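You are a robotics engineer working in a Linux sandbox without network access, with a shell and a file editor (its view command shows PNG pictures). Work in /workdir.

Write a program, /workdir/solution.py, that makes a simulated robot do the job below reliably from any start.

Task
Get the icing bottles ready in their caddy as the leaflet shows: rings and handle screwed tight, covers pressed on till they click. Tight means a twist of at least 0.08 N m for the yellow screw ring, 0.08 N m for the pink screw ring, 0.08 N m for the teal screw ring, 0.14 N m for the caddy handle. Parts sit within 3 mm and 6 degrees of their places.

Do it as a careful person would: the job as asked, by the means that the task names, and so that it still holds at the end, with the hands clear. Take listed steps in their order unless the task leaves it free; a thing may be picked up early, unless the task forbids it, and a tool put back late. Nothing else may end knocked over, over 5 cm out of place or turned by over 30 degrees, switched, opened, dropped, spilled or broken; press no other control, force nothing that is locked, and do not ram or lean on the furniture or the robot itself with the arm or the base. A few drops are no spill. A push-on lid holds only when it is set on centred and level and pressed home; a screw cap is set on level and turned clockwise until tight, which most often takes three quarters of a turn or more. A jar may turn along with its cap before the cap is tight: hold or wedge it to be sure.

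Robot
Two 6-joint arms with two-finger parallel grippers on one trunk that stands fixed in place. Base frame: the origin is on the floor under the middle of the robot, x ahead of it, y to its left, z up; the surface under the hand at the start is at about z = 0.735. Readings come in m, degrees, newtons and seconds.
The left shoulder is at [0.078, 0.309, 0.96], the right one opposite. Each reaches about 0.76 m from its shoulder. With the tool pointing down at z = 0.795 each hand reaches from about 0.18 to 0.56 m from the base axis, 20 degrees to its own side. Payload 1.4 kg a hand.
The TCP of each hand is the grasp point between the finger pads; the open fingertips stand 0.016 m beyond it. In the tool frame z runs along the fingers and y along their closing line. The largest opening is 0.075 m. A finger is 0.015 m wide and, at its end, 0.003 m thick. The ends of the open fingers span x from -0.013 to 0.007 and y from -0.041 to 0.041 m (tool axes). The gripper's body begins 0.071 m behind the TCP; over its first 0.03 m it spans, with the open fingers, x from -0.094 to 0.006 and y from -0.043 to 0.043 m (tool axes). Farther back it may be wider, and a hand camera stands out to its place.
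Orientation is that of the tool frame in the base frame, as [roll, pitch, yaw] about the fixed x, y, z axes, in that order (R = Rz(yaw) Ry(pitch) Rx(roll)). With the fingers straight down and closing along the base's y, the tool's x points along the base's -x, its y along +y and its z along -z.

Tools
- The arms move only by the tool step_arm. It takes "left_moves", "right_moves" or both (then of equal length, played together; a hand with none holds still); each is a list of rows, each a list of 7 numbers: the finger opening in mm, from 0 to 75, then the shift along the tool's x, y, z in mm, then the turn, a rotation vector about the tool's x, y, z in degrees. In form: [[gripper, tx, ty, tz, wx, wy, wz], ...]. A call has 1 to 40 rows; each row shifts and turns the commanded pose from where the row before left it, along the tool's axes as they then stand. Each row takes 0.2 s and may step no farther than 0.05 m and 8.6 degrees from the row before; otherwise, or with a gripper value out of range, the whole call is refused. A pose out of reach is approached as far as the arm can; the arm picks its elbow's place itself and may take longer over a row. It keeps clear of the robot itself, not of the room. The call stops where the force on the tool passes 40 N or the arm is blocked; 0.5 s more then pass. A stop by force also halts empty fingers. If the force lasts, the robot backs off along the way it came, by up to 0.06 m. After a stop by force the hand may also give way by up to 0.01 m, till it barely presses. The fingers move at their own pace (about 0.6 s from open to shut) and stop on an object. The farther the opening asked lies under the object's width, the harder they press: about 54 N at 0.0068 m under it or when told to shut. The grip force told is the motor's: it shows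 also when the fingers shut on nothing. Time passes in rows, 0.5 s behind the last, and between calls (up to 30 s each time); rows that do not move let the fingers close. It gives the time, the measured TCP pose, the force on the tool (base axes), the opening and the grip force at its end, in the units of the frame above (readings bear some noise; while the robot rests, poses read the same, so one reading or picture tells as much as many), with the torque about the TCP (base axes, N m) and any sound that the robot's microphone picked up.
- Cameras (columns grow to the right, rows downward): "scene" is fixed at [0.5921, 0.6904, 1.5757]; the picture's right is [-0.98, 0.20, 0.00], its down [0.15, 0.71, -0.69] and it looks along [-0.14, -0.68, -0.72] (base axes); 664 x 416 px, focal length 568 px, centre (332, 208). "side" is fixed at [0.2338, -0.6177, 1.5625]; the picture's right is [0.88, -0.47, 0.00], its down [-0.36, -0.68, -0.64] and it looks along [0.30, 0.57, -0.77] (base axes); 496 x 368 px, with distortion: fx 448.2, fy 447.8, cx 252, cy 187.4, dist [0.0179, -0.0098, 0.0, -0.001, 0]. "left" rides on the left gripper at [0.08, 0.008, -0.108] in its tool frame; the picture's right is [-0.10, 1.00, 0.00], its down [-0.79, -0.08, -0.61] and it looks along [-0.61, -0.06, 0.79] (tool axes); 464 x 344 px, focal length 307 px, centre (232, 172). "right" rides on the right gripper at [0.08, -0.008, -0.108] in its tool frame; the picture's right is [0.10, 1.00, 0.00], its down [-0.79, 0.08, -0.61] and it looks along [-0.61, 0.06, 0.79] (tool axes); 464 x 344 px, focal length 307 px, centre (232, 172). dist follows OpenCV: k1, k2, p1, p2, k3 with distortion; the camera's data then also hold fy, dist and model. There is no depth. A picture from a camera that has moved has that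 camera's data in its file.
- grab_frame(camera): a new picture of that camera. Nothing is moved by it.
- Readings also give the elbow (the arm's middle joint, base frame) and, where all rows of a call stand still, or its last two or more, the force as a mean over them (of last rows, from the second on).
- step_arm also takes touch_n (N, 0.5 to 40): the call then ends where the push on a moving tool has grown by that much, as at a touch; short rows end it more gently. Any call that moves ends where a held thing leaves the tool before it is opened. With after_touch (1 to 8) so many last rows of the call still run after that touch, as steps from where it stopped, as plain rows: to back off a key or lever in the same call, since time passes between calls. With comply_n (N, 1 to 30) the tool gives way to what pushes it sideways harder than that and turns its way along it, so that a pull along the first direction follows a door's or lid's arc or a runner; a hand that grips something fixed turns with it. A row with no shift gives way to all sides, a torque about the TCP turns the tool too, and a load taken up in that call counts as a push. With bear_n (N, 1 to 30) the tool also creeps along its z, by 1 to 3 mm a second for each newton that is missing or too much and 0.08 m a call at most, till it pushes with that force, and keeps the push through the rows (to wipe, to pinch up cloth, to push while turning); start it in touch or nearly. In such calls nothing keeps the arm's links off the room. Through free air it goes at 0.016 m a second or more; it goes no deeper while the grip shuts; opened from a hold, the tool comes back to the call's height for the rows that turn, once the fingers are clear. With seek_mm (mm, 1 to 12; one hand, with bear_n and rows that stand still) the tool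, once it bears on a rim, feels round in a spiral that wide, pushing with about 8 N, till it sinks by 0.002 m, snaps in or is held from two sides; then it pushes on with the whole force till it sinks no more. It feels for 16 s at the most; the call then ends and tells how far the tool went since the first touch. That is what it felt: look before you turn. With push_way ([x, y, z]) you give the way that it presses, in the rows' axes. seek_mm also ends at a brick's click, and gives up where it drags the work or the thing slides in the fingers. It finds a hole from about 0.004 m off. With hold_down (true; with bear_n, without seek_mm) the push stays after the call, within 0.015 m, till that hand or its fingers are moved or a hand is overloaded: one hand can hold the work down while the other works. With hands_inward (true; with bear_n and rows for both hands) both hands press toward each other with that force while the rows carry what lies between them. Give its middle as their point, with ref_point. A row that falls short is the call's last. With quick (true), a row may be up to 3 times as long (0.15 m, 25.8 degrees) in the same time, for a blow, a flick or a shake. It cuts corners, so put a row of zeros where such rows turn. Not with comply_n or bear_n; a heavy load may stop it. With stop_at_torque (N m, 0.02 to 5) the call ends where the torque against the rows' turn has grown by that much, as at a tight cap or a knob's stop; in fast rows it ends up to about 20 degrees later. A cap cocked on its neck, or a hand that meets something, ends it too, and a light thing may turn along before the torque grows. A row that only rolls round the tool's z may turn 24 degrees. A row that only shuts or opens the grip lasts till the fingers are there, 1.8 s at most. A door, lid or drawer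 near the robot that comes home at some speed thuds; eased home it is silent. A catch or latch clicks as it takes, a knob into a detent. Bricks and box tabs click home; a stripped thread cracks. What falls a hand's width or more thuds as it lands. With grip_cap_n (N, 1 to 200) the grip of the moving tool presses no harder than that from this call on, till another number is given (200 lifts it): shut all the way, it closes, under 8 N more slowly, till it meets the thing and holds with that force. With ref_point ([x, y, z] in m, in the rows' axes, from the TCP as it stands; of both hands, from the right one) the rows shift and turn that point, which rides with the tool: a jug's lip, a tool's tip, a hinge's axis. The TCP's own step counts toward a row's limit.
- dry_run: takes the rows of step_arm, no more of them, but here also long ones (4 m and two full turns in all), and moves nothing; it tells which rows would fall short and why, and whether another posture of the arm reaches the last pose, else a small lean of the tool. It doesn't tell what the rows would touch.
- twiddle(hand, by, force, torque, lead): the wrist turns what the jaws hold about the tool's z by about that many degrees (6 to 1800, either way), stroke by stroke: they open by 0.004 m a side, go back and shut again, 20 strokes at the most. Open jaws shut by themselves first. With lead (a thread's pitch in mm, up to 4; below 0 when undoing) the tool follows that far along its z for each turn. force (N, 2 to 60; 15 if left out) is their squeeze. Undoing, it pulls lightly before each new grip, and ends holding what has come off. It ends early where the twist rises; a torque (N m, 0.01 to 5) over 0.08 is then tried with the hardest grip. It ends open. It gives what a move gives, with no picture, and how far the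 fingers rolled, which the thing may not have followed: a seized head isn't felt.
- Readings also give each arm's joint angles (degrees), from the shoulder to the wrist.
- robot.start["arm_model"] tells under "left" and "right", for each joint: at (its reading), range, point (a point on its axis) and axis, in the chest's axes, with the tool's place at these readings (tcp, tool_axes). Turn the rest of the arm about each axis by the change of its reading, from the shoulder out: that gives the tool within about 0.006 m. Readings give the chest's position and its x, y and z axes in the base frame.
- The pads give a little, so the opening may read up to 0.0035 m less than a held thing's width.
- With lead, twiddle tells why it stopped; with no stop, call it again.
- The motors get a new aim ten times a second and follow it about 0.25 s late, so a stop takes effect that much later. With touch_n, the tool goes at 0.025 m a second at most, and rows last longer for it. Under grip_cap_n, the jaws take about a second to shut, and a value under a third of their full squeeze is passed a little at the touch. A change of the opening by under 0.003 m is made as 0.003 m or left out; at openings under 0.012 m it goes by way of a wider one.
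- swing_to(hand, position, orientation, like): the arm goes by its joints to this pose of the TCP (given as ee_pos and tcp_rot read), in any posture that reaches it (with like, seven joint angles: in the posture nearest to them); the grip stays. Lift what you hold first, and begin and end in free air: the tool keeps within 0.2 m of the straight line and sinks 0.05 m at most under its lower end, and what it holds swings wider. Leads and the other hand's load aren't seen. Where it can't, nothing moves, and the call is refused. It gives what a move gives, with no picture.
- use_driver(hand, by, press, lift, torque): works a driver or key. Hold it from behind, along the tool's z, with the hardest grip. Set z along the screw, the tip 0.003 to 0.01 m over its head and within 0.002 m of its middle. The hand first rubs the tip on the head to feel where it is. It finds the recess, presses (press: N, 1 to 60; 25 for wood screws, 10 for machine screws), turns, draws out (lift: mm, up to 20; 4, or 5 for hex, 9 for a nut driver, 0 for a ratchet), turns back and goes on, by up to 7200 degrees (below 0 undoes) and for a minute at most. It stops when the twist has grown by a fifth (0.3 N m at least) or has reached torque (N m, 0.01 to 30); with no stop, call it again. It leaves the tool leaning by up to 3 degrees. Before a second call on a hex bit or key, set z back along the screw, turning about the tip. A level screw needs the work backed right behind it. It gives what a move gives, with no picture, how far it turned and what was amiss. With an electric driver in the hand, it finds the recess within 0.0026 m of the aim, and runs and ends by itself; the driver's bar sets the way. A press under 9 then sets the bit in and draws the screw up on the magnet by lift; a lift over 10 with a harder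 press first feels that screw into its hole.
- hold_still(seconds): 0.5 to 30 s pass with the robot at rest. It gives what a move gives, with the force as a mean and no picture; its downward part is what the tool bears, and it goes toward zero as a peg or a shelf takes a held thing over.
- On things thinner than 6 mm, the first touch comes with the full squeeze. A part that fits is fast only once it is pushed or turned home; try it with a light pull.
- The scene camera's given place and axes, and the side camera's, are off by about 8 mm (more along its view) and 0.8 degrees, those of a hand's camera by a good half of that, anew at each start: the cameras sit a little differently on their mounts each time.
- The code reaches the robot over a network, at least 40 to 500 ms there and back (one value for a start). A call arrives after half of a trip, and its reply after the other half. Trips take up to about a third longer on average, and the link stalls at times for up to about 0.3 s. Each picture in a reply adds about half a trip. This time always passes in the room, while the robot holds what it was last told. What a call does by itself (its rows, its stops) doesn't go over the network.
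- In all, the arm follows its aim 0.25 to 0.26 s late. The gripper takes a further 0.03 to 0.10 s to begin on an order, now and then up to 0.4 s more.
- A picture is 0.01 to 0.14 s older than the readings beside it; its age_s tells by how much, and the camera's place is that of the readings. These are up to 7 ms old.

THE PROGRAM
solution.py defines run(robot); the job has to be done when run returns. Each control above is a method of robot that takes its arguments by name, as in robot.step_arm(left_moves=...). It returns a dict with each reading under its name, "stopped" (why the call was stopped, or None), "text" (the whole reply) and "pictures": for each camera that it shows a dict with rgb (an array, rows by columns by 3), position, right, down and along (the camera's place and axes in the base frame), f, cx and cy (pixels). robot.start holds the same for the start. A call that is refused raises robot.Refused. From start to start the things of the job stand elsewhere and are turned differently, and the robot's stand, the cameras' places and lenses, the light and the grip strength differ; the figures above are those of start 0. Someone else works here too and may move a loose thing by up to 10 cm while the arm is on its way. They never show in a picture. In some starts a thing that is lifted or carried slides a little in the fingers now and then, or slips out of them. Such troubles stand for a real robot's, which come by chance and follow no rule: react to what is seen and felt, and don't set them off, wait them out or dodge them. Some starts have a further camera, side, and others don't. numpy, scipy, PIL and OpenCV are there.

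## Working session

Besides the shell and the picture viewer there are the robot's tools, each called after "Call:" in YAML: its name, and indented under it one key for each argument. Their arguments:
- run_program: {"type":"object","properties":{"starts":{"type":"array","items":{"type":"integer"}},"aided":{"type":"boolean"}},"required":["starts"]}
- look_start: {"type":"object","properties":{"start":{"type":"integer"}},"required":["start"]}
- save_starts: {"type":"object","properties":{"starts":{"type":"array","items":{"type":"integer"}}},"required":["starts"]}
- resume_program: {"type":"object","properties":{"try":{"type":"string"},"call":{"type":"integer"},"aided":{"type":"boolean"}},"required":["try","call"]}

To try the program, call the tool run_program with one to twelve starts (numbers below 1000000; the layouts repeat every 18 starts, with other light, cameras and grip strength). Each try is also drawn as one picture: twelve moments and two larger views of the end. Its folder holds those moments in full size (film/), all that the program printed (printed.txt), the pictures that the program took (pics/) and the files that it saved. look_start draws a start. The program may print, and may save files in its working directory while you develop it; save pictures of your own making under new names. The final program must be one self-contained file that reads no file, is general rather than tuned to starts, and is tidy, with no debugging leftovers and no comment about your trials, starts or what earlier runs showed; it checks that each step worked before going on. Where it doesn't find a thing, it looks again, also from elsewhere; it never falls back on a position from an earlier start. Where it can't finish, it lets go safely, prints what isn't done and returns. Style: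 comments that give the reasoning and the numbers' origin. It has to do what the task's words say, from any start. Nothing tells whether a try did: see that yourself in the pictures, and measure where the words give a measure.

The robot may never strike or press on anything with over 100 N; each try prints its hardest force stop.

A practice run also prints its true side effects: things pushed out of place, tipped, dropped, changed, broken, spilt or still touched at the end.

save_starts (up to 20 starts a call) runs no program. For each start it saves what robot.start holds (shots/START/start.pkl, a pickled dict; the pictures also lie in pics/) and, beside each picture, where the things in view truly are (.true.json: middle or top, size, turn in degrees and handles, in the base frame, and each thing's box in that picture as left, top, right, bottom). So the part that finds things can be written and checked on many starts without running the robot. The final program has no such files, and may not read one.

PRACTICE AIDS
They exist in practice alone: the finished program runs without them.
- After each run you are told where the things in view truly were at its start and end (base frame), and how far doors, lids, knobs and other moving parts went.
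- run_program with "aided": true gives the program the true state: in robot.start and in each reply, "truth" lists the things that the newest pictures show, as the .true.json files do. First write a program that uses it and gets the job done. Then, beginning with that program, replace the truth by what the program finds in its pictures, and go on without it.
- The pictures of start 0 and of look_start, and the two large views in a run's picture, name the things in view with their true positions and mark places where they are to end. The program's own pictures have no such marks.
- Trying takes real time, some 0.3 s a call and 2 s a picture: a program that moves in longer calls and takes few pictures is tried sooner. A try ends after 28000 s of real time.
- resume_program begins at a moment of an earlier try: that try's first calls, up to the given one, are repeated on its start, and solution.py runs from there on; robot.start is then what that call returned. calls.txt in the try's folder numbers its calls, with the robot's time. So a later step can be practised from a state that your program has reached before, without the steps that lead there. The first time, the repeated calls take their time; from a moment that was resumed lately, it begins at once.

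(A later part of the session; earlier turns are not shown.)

```bash
cd /workdir && ls && wc -l src/*.py && cat mk.sh && cat src/h_plan.py
```

```text
__pycache__
a1.py
a2.py
a3.py
a4.py
a5.py
a6.py
a7.py
a8.py
ck.py
crop.py
data
dev.py
ed.py
fake.py
h1.py
h2.py
h3.py
h4.py
h5.py
h6.py
k1.py
k2.py
k3.py
k4.py
k5.py
mk.sh
mont.py
old
p0.py
p1.py
p2.py
p3.py
p4.py
p5.py
p6.py
p7.py
p8.py
p9.py
pics
plot.py
r1.py
r2.py
r3.py
r4.py
r5.py
r6.py
r7.py
r8.py
replay.py
runs
s1.py
s2.py
s3.py
s4.py
sh.py
shots
solution.py
src
start0
t1.py
tmp
truths.py
u1.py
u10.py
u11.py
u12.py
u13.py
u2.py
u3.py
u4.py
u5.py
u6.py
u7.py
u8.py
u9.py
v1.py
v2.py
v3.py
v4.py
v5.py
v6.py
v7.py
v8.py
v9.py
w1.py
w2.py
w3.py
w4.py
w5.py
w6.py
w7.py
w8.py
zoom.py
   154 src/a_geo.py
   380 src/b_vis.py
   299 src/c_arm.py
   177 src/d_room.py
   119 src/e_parts.py
    85 src/exp3.py
    18 src/exp4.py
    10 src/exp5.py
    38 src/exp6.py
    59 src/exp7.py
    69 src/exp8.py
   102 src/f_find.py
   222 src/g_survey.py
    11 src/go.py
   261 src/h_plan.py
   452 src/i_work.py
   124 src/j_job.py
    63 src/spy.py
  2643 total
#!/bin/sh
# mk.sh [dev files...]: builds solution.py
cd /workdir; cat src/[a-z]_*.py > solution.py; for f in "$@"; do cat src/$f.py >> solution.py; done; python3 -m py_compile solution.py && wc -l solution.py
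# ---------------------------------------------------------------- choosing how to hold a part

# Grips across each kind: how far along its axis, the part's width there (mm) and the point of the pads.
GRIPS = {
    "bottle": [(62, 44, DEEP), (67, 44, TIP)],
    "nozzle": [(12.5, 18, SHALLOW), (8, 18.1, TIP)],
    "ring": [(11.5, 32.4, SHALLOW), (4.5, 32.4, SHALLOW), (8, 32.4, TIP)],
    "cover": [(11.5, 24.3, SHALLOW), (5, 24.3, TIP), (17, 23.3, TIP), (23, 20, BRINK)],
    "handle": [(149, 29.8, SHALLOW), (149, 29.8, TIP), (105, 11.9, SHALLOW), (105, 11.9, TIP), (45, 11.9, TIP)],
    "brush": [(56, 11.6, SHALLOW), (78, 11.4, SHALLOW), (58, 11.6, TIP)],
}
# The rests in which a part may be put down on its way, to be taken anew.
WAY_RESTS = {"bottle": (0, 1), "nozzle": (0,), "ring": (0, 2), "cover": (0, 1), "handle": (0,), "brush": (1,)}
FINGER_GAP = 7 * MM
# Costs are about 1 for an easy pose and 4 for a tight one; putting a part down on the way costs this much more.
DETOUR = 2.5


def about(part, angles):
    """Clockwise turns about the upright through a part's middle."""
    axis = shift(*part.middle)
    return axis @ turn(Z, -np.asarray(angles)) @ inv(axis)


def has_slid(arm):
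    """Whether a small part has moved so far across its axis that the pads have it only by their edges."""
    slip = arm.load.parent.local[:3, 3] - PADS
    return arm.load.kind != "bottle" and norm(np.cross(slip, arm.in_hand[:3, Z])) > 5.5 * MM


class Holds:
    """Poses of the tool relative to a part, up to a turn about the part's axis, with the part's width between the pads."""

    def __init__(self, part, holder=None):
        holds = [(shift(0, 0, along * MM) @ leaning(0, lean), width * MM, pad)
                 for along, width, pad in GRIPS[part.kind] for lean in np.arange(-180, 180, 4) * DEG]
        if part.kind == "cover":
            # Held by its ends, a cover can be taken with the hand leaning across it.
            holds += [(shift(0, 0, part.length / 2) @ turn(X, math.pi / 2), part.length, pad) for pad in (TIP, BRINK)]
        holds = [(pose @ shift(*np.multiply(pad, -MM)), width, {TIP: 2, BRINK: 10}.get(pad, 0)) for pose, width, pad in holds]
        holds = [(pose, width, cost) for pose, width, cost in holds if gap_between(carried(pose, BODY_BALLS), part.balls) > 3 * MM
                 and gap_between(carried(pose, finger_balls(width)), part.balls[part.balls[:, 3] > 0.75 * width]) > 3 * MM]
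        if holder:
            # A part that is held as planned but for a few millimetres can go where it was planned to.
            planned = inv(shift(*PADS) @ part.local)
            slip = step_of(inv(shift(*PADS)) @ part.parent.local)
            near = norm(slip[:3]) < 6 * MM and norm(slip[3:]) < 12 * DEG
            holds += [(planned, holder.width, 8 if near else 60), (inv(holder.in_hand), holder.width, 0)]
        self.poses, self.width, self.cost = (np.array(column) for column in zip(*holds))
        self.shaky = (np.arange(len(holds)) >= len(holds) - 2) * bool(holder and has_slid(holder))
        self.square = part.kind == "bottle"


def pose_costs(arm, tools, widths, posts, lift):
    """How awkward each tool pose is, with the fingers open round a part; infinite if it can't be had or lifted from."""
    q = arm.chain.ik(tools)
    cost, room = np.full(len(q), np.inf), arm.chain.joint_room(q)
    rows = room > 2 * DEG
    room[rows] = np.minimum(room[rows], arm.chain.joint_room(arm.chain.ik(shift(0, 0, lift) @ tools[rows])) + DEG)
    for width in set(widths):
        rows = np.nonzero((room > 2 * DEG) & (widths == width))[0]
        bulk, fingers = arm_balls(arm.chain, q[rows]), carried(tools[rows], finger_balls(width + 2 * FINGER_GAP))
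        above = (height(bulk) > 2 * MM) & (height(fingers) > 0.5 * MM)
        rows, bulk, fingers = rows[above], bulk[above], fingers[above]
        gap = np.min([gap_to_posts(np.concatenate([bulk, fingers], 1), posts), height(bulk) + 2 * MM,
                      gap_to_posts(bulk, STAND) - 15 * MM], 0)
        lean = np.arccos(np.clip(-tools[rows, Z, Z], -1, 1))
        cost[rows] = (np.where(gap > 2.5 * MM, 5 / (1 + (gap / (6 * MM)) ** 2), np.inf) + 3 / (1 + (room[rows] / (5 * DEG)) ** 2)
                      + (lean / (45 * DEG)) ** 2 + 8 * tools[rows, Z, Y] ** 2 + arm.aversion(q[rows]))
    return cost


class Grips:
    """Every way in which either arm can hold a part at each of some spots. local is the part's pose at a spot.

    A thorough search goes in finer steps, and lets the closing line slope by up to 41 degrees instead of 21.
    """

    def __init__(self, room, holds, spots, local, posts, lift, allowed=True, thorough=False):
        step, slope = (2, 0.66) if thorough else (10, 0.36)
        tools = local @ turn(Z, np.arange(0, 360, 90 if holds.square else step) * DEG) @ holds.poses[:, None]
        self.hold, spin = np.nonzero((np.abs(tools[..., Z, Y]) < slope) & (tools[..., Z, Z] < 0.1) & np.reshape(allowed, (-1, 1)))
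        self.spots, self.tools, self.holds = spots, tools[self.hold, spin], holds
        self.cost = self.costs_at(room, spots, self.tools, posts, lift)

    def costs_at(self, room, spots, tools, posts, lift):
        """The cost for each arm, spot and way, worked out a few thousand at a time to spare memory."""
        shape, widths = (len(spots), len(self.hold)), self.holds.width[self.hold]
        cost = np.zeros((2,) + shape)
        for first in range(0, cost[0].size, 4000):
            spot, way = np.divmod(np.arange(first, min(first + 4000, cost[0].size)), shape[1])
            cost[:, spot, way] = [pose_costs(arm, spots[spot] @ tools[way], widths[way], posts, lift) for arm in room.arms]
        return cost + self.holds.cost[self.hold] / 2

    def by_hold(self):
        """The least cost for each arm, spot and hold."""
        return np.stack([self.cost[..., self.hold == k].min(-1, initial=np.inf) for k in range(len(self.holds.width))], -1)

    def best(self, arm, hold, spot_costs=0):
        """The cost and the tool pose of the best way for one arm and hold, counting a further cost for each spot."""
        cost = np.where(self.hold == hold, self.cost[arm] + np.reshape(spot_costs, (-1, 1)), np.inf)
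        if not cost.size:
            return np.inf, None
        spot, way = np.unravel_index(cost.argmin(), cost.shape)
        return cost[spot, way], self.spots[spot] @ self.tools[way]


def free_spots(room, part, rest):
    """Spots in the open, within easy reach, for a part in one of its rests."""
    local, period = RESTS[part.kind][rest]
    cells = cells_in((0.27, -0.36), (0.63, 0.37), 0.03)
    gap = gap_to_posts(np.column_stack([cells, np.full(len(cells), 0.03)])[:, None], room.posts([part]))
    cells = cells[np.argsort(-gap + 0.02 * norm(cells[:, :2] - (0.42, 0)))[:140]]
    which, yaw = grid(np.arange(len(cells)), np.arange(0, max(period, 1), 15 if period < 360 else 20) * DEG)
    grip = apply(local, UP * GRIPS[part.kind][0][0] * MM)
    spots = shift(*cells[which].T) @ turn(Z, yaw) @ shift(*-grip[:2])
    balls = carried(spots @ local, part.balls)
    i, j = np.moveaxis(np.clip((balls[..., :2] - WORK_AREA[0]) / CELL, 0, np.array(room.free_table.shape) - 1).astype(int), -1, 0)
    good = (room.free_table[i, j] > balls[..., 3] + 0.02).all(1) & (gap_to_posts(balls, room.posts([part])) > 0.02)
    # Of many spots a spread-out few will do.
    kept = np.unique(which[good])
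    return spots[good & np.isin(which, kept[::math.ceil(len(kept) / 30) or 1])]


def way_stops(room, part, holds):
    return {rest: Grips(room, holds, free_spots(room, part, rest), RESTS[part.kind][rest][0], room.posts([part]), 0.015)
            for rest in WAY_RESTS[part.kind]}


class Plan:
    """The cheapest way from where a part is to its seat, if need be by way of places on the table.

    For a part that lies free it gives the arm, the tool's pose and the width to grip; for a held part the tool's pose
    at which to let go, and whether that is at the seat (rest is None) or on the table.
    """

    def __init__(self, room, part, seat):
        holder = next((arm for arm in room.arms if arm.load is part), None)
        holds = Holds(part, holder)
        final = seat.grips(room, holds)
        onward = final.by_hold()[:, 0]
        if holder:
            start = np.full(onward.shape, np.inf)
            start[room.arms.index(holder), -2:] = 0
        else:
            # The hand should come straight down past a bottle's top, and has to draw the brush straight out of its stand.
            lift = {"bottle": 0.055, "brush": 0.04}.get(part.kind, 0.015)
            posts = room.posts([part] + (seat.stack if part.rest is None else []))
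            # If there is no other way, the hand comes in slanting, and a small part is taken askew: the pads turn it square.
            searches = [(False, lift, 0), (True, lift, 0), (True, 0.6 * lift, 0), (True, 0.3 * lift, 0)]
            for thorough, lift, skew in searches + [(True, 0.005, skew) for skew in (20, -20, 30, -30) if part.length < 0.04]:
                squared = about(part, skew * DEG) @ part.T
                here = Grips(room, holds, np.eye(4)[None], squared, posts, lift, thorough=thorough)
                start = here.by_hold()[:, 0]
                if start.min() < (12 if thorough else 3):
                    break
        ends = [(final, 0, None)]
        if (start + onward).min() > DETOUR + 2.5:
            stops = way_stops(room, part, holds)
            costs = {rest: stop.by_hold() for rest, stop in stops.items()}
            for _ in range(3):
                values = {rest: (cost + onward[:, None]).min((0, 2)) + DETOUR for rest, cost in costs.items()}
                for rest, cost in costs.items():
                    onward = np.minimum(onward, (cost + values[rest][:, None]).min(1, initial=np.inf))
            ends += [(stops[rest], values[rest], rest) for rest in stops]
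        self.cost = (start + onward).min()
        if np.isinf(self.cost):
            raise Trouble(f"no way was found to take the {part.name} to its place")
        index, hold = np.unravel_index((start + onward).argmin(), start.shape)
        self.arm, self.width = room.arms[index], holds.width[hold]
        (_, self.tool), self.rest = min(((grips.best(index, hold, value), rest) for grips, value, rest in ends), key=lambda end: end[0][0])
        self.then = self.tool @ inv(holds.poses[hold])
        if not holder:
            self.tool = here.best(index, hold)[1]
            self.in_hand = inv(self.tool) @ squared


class PlanAside:
    """The easiest place on the table for a held part that is given up."""

    def __init__(self, room, arm):
        holds = Holds(arm.load, arm)
        ends = [(grips.best(room.arms.index(arm), len(holds.width) - 1), rest) for rest, grips in way_stops(room, arm.load, holds).items()]
        (cost, self.tool), self.rest = min(ends, key=lambda end: end[0][0])
        if np.isinf(cost):
            raise Trouble(f"no place was found to put the {arm.load.name} down")
        self.then = self.tool @ arm.in_hand


# For each kind, in mm over the foot of what bears it: where its foot comes to rest when it is set on, the top of what it
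# has to be lowered past, and where the close fit begins.
LEVELS = {"bottle": (POCKET_FLOOR, CADDY_TOP, CADDY_TOP), "nozzle": (94, 102, 102), "ring": (92, 127.7, 95),
          "cover": (100.5, 127.7, 108), "handle": (35.4, 42, 42), "brush": (POCKET_FLOOR, CADDY_TOP, CADDY_TOP)}
# The threads: how far they turn from being set on to their end (deg), and how far they draw the part down (mm).
THREADS = {"ring": (1695, 8.6), "handle": (1440, 5.4)}
FIRST_STROKE = 50 * DEG
# The fits leave under 1 mm of play and have no chamfer, and the arm lands up to 3 mm off. So these parts go in tilted (deg),
# with the low edge of the foot (mm from the axis) set back (mm) from the wall that it will be slid against.
LEAD_IN = {"bottle": (9, 26.5, 4.5), "brush": (12, 5.5, 2.5), "nozzle": (10, 8.3, -2.2)}


class Seat(Frame):
    """Where a part belongs, on the caddy or on a bottle. It is lowered into it from depth above; the close fit begins at rim.

    stack is what stands beneath it. turned is how far the part has been screwed on, and pushed how much of that
    was against the thread's end. fast tells that it needs no more screwing or pressing.
    """

    def __init__(self, part, parent, at=(0, 0), stack=()):
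        level, top, rim = np.multiply(LEVELS[part.kind], MM)
        super().__init__(shift(*np.multiply(at, MM), level), parent)
        self.part, self.depth, self.rim, self.stack = part, top - level, rim - level, list(stack)
        self.thread, self.travel = np.multiply(THREADS.get(part.kind, (0, 0)), (DEG, MM))
        self.turned, self.pushed, self.fast = 0.0, 0.0, False

    @property
    def filled(self):
        return self.part.parent is self

    def leads(self, tools):
        """For tool poses relative to the seat: each way to tilt the part for its entry, and the slide that goes with it."""
        tilt, edge, back = LEAD_IN[self.part.kind]
        # A bottle leads with a corner. Round parts tilt about the closing line, round which they are also least surely known.
        square = self.part.kind == "bottle"
        ways = turn(Z, np.add.outer(np.radians([45, 135, 225, 315] if square else [90, -90]), bearing(tools[..., :3, Y]) * (not square)))
        return ways @ shift((edge - back) * MM) @ turn(Y, tilt * DEG) @ shift(-edge * MM) @ inv(ways), ways @ shift(back * MM) @ inv(ways)

    def grips(self, room, holds):
        """The fingers have to stay above the part's foot, and a hand near level can't be lined up by its wrist."""
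        fingers = carried(holds.poses, finger_balls(0.02))
        upright = (-holds.poses[:, Z, Z] > (-0.1 if self.part.kind == "handle" else 0.4)) & (np.abs(holds.poses[:, Z, Y]) < 0.2)
        allowed = upright & ((fingers[..., Z] - fingers[..., 3]).min(1) > 0.5 * MM)
        posts, lift = room.posts([self.part] + self.stack), self.depth + 0.01
        grips = Grips(room, holds, self.T[None], np.eye(4), posts, lift, allowed)
        if self.thread:
            # What is screwed on gets its first turn in the same grip, so that the thread has it when the fingers open.
            turned = grips.costs_at(room, self.T @ turn(Z, -FIRST_STROKE * np.array([0.5, 1])), grips.tools, posts, 0)
            grips.cost = np.maximum(grips.cost, turned.max(1, keepdims=True))
        if self.part.kind in LEAD_IN:
            rim = self.T[None] @ shift(0, 0, self.rim)
            tilted = [grips.costs_at(room, rim, lead @ grips.tools, posts, 0.015) for lead in self.leads(grips.tools)[0]]
            grips.cost = np.maximum(grips.cost, np.min(tilted, 0))
        grips.cost += 12 * holds.shaky[grips.hold]
        return grips


def seats_in_order(parts):
    """The leaflet's steps: bottles, nozzles, rings, covers, handle, brush. Nozzles and covers fit any bottle."""
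    kinds = {kind: [part for part in parts if part.kind == kind] for kind in RESTS}
    caddy, bottles = kinds["caddy"][0], {part.colour: part for part in kinds["bottle"]}
    # The far bottle is served first, while nothing yet stands on those before it.
    colours = sorted(bottles, key=lambda colour: -apply(caddy.T, np.r_[POCKETS[colour], 0] * MM)[X])
    seats = [Seat(bottles[colour], caddy, POCKETS[colour]) for colour in colours]
    stacks = [[bottles[colour]] for colour in colours]
    for layer in (kinds["nozzle"], sorted(kinds["ring"], key=lambda ring: colours.index(ring.colour)), kinds["cover"]):
        for part, stack in zip(layer, stacks):
            seats.append(Seat(part, stack[0], stack=stack))
            stack.append(part)
    return seats + [Seat(kinds["handle"][0], caddy), Seat(kinds["brush"][0], caddy, BRUSH_HOLE)]
```

```bash
cd /workdir && cat src/j_job.py && cat src/spy.py && cat src/go.py
```

```text
# ---------------------------------------------------------------- the job

def inspect(room, seat, arm=None):
    """Check from two sides, in doubt from more, that a part sits in its seat. One that doesn't is noted as loose."""
    part = seat.part
    arm = arm or min(room.arms, key=lambda arm: norm(arm.T[:3, 3] - part.middle))
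    meant, play = shift(*part.local[:2, 3], -seat.travel) if seat.thread and seat.fast else part.local, part.sigma
    points = apply(part.T, UP * part.length * np.array([[0.5], [0.7], [0.9]]))
    # Rings and covers hide much of what tells them from the things beneath, and one that came fast is surely there.
    least = BORNE_OUT if part.kind in ("bottle", "nozzle", "brush") else 0 if seat.fast else REFUTED
    for count in (1, 2):
        views = lookouts(room, arm, seat, points, arm.q[None], count)
        part.local = meant
        part.expect(3, (4, 4, 4 * (part.kind == "bottle")))
        try:
            support, seen = look_at_seat(room, arm, seat, views), part.T
        finally:
            off = step_of(inv(meant) @ part.local)
            part.local, part.prior, part.sigma = meant, meant, play
        say('  final', off / U6, '%.2f' % support, tstr(arm.robot, part, True))
        if support >= least and off[Z] < 4 * MM and norm(off[:2]) < 4 * MM and norm(off[3:]) < 9 * DEG:
            return
        arm.partner.bad_goals.append(views[0])
    if support < least or not seat.thread and part.kind != "cover":
        part.attach(Frame(seen), np.eye(4), 1, (2, 2, 0))
        raise Lost(part) if support < least else Trouble(f"the {part.name} sits askew")
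    if seat.thread and seat.turned < seat.thread - 200 * DEG and seat.fast:
        seat.pushed, seat.fast = 0.0, False
        raise Trouble(f"the {part.name} stopped short of its thread's end")


def mount(room, seat):
    """Put one part into its seat and make it fast, going on from however far that has got."""
    part, arm = seat.part, None
    if not seat.filled:
        plan = fetch(room, seat)
        arm = plan.arm
        insert(room, seat, plan)
        if seat.thread:
            room.make_way(arm, arm.joints_for(about(part, np.linspace(0, FIRST_STROKE, 4)) @ arm.T))
            stroke(arm, seat, FIRST_STROKE)
        elif not seat.fast:
            # The carrying grip may lean, and then slides under the harder presses.
            press_home(arm, seat, PRESSES[:2])
        open_fingers(arm)
        withdraw(arm, [part] + seat.stack)
    if not seat.fast:
        if seat.thread:
            arm = screw(room, seat)
        else:
            arm = regrip(room, seat)[0]
            press_home(arm, seat, PRESSES)
            open_fingers(arm)
        withdraw(arm, [part] + seat.stack)
    if not seat.fast:
        raise Trouble(f"the {part.name} did not click")
    inspect(room, seat, arm)


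def recover(room, trouble):
    """After a trouble: see what the hands really hold, and find what has gone missing."""
    lost = [trouble.part] if isinstance(trouble, Lost) else []
    for arm in room.arms:
        if arm.goal is not None:
            arm.bad_goals.append(arm.goal)
        arm.goal = None
        if arm.load:
            arm.set_fingers(0)
            if arm.width < arm.load_width - 5 * MM:
                part, arm.load = arm.load, None
                lost = [part.lay(shift(*part.middle[:2], TABLE_Z), 0)] + [other for other in lost if other is not part]
        if not arm.load and arm.opening == 0 and arm.width > 3 * MM:
            open_fingers(arm)
    for part in lost:
        if isinstance(part.parent, Seat):
            inspect(room, part.parent)
        else:
            find_again(room, part)


def persist(room, seat):
    """Mount a part, trying anew after each trouble."""
    trouble = None
    for arm in room.arms:
        arm.goal, arm.bad_goals = None, []
    for _ in range(10):
        try:
            if trouble:
                recover(room, trouble)
            return mount(room, seat)
        except Trouble as new_trouble:
            trouble = new_trouble
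            say('TROUBLE', trouble, [a.reply['stopped'] for a in room.arms], tstr(room.arms[0].robot, seat.part, True))
    raise trouble


def stand_down(room):
    """Set down what is still held, and take both hands clear of the work."""
    for arm in room.arms:
        try:
            if arm.load:
                put_down(room, arm, PlanAside(room, arm))
            elif arm.opening == 0 and arm.width > 3 * MM:
                open_fingers(arm)
            room.travel(arm, room.home(arm))
        except Trouble as trouble:
            print(trouble)


def run(robot):
    room, seats = Room(robot), None
    try:
        missing = survey(room)
        if missing:
            raise Trouble("not found: " + ", ".join(missing))
        seats = seats_in_order(room.parts)
        while seats:
            say_step(room, seats)
            persist(room, seats[0])
            seats.pop(0)
        print("Done: every part is in its place, screwed tight or clicked on.")
    except Trouble as trouble:
        print(f"Not done: {', '.join(seat.part.name for seat in seats) if seats else 'anything'}; {trouble}.")
    stand_down(room)
import pickle as _pk, traceback as _tb, time as _time, os as _os, sys as _sys, types as _ty
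class Spy:
    """development only: logs every call"""
    def __init__(s,robot):
        s._r=robot; s.start=robot.start; s.Refused=robot.Refused; s._f=open('log.pkl','wb'); s.n=0; s.seen={}; s.last=robot.start; s.truth=robot.start.get('truth'); s._put('start',{},robot.start)
    def _put(s,name,k,r):
        r=dict(r); r['cpu']=_time.process_time(); r['n']=s.n
        if 'time_s' in r: s.last=r
        if r.get('truth') and name=='grab_frame': s.truth=r['truth']
        for t in r.get('truth') or []:
            if s.n<140: s.seen[t['name'],tuple(t['centre'])]=t
        if 'pictures' in r: r['pictures']={c:{a:b for a,b in d.items() if a!='rgb'} for c,d in r['pictures'].items()}
        _pk.dump((name,k,r),s._f); s._f.flush()
    def note(s,tag,data=None): _pk.dump(('note',tag,data),s._f)
    def __getattr__(s,name):
        f=getattr(s._r,name)
        def call(**k):
            try: r=f(**k)
            except s.Refused as e:
                _pk.dump(('refused',name,(k,str(e))),s._f); raise
            s.n+=1; s._put(name,k,r); return r
        return call
class _P(_pk.Pickler):
    def persistent_id(s,o):
        if isinstance(o,type) and globals().get(o.__name__) is o: return o.__name__
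        if type(o).__name__ in('Spy','Fake','Replay'): return 'robot'
    def reducer_override(s,o):
        if type(o).__name__=='Picture': return (_blank,(type(o),),dict(o.__dict__,maps={}))
        if globals().get(type(o).__name__) is type(o): return (_blank,(type(o),),o.__dict__)
        return NotImplemented
import copyreg as _cr
def _blank(c): return object.__new__(c)
class _P(_P):
    def persistent_id(s,o): return '_blank' if o is _blank else super().persistent_id(o)
def dump(o,f): _P(open(f,'wb')).dump(o)
def undump(f,robot=None):
    class U(_pk.Unpickler):
        def persistent_load(s,p): return robot if p=='robot' else globals()[p]
    return U(open(f,'rb')).load()
_log=[None]
def say(*a):
    if _log[0] is None: _log[0]=open('say.txt','w')
    print(*a,file=_log[0],flush=True)
U6=np.repeat([MM,DEG],3); np.set_printoptions(precision=1,suppress=True,linewidth=200,floatmode='fixed')
_NAMES={'bottle caddy':'caddy','piping nozzle':'nozzle','nozzle cover':'cover','caddy handle':'handle','nozzle brush':'brush'}
def tname(t): return _NAMES.get(t['name'],t['name'].replace(' icing','').replace(' screw',''))
def true_of(robot,part,fresh=False):
    T=[t for t in (robot.last.get('truth') if fresh else robot.truth) or [] if tname(t)==part.name]
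    return min(T,key=lambda t:norm(part.middle-t['centre'])) if T else None
def tstr(robot,part,fresh=False):
    t=true_of(robot,part,fresh)
    return '-' if t is None else '%s y%d t%d foot %.0f'%((part.middle-t['centre'])/MM,t['yaw'],t['tilt'],(t['foot_top_z'][0]-TABLE_Z)/MM)
_nfit=[0]
def say_fit(room,pairs,support):
    robot=room.arms[0].robot; pics=list(dict.fromkeys(p for p,_ in pairs)); parts=list(dict.fromkeys(b for _,b in pairs))
    say('   fit@%d'%robot.n,' '.join('%s %s'%(b.kind[:3],'/'.join('%.2f(%d)'%(s.mean() if len(s) else 0,len(s)) for (p,c),s in zip(pairs,support) if c is b)) for b in parts if hasattr(b,'kind')),'fix',*[p.frame.parent.local[:3,3]/MM for p in pics],'| err',tstr(robot,parts[0]))
    _os.makedirs('fits',exist_ok=True)
    for k,pic in enumerate(pics):
        im=cv2.resize(pic.rgb,None,fx=2,fy=2,interpolation=cv2.INTER_CUBIC)
        for b in parts:
            P=outline(pic,b,room.bodies,3)[0]
            for p in pic.project(apply(b.T,P))[0]: cv2.circle(im,(int((p[0]*2+.5)*16),int((p[1]*2+.5)*16)),12,(255,0,0),-1,cv2.LINE_AA,4)
        cv2.imwrite('fits/%04d_%d.jpg'%(robot.n,k),im[::-1,::-1,::-1])
def say_step(room,seats):
    robot=room.arms[0].robot; i=14-len(seats); room.seats=seats
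    if i==0: say('survey errors',*[tstr_all(robot,p) for p in room.parts])
    dump(room,'ck%02d_%d.pkl'%(i,robot.n)); say('== step',i,seats[0].part.name,'t %.0f'%robot.last['time_s'],'call',robot.n)
def tstr_all(robot,part):
    T=[t for t in robot.seen.values() if tname(t)==part.name]
    return '%.0f'%(min(norm((part.middle-t['centre'])[:2]) for t in T)/MM) if T else '-'
_run=run
def run(robot):
    try: _run(Spy(robot))
    except Exception as e: say(_tb.format_exc()); print(repr(e))
```

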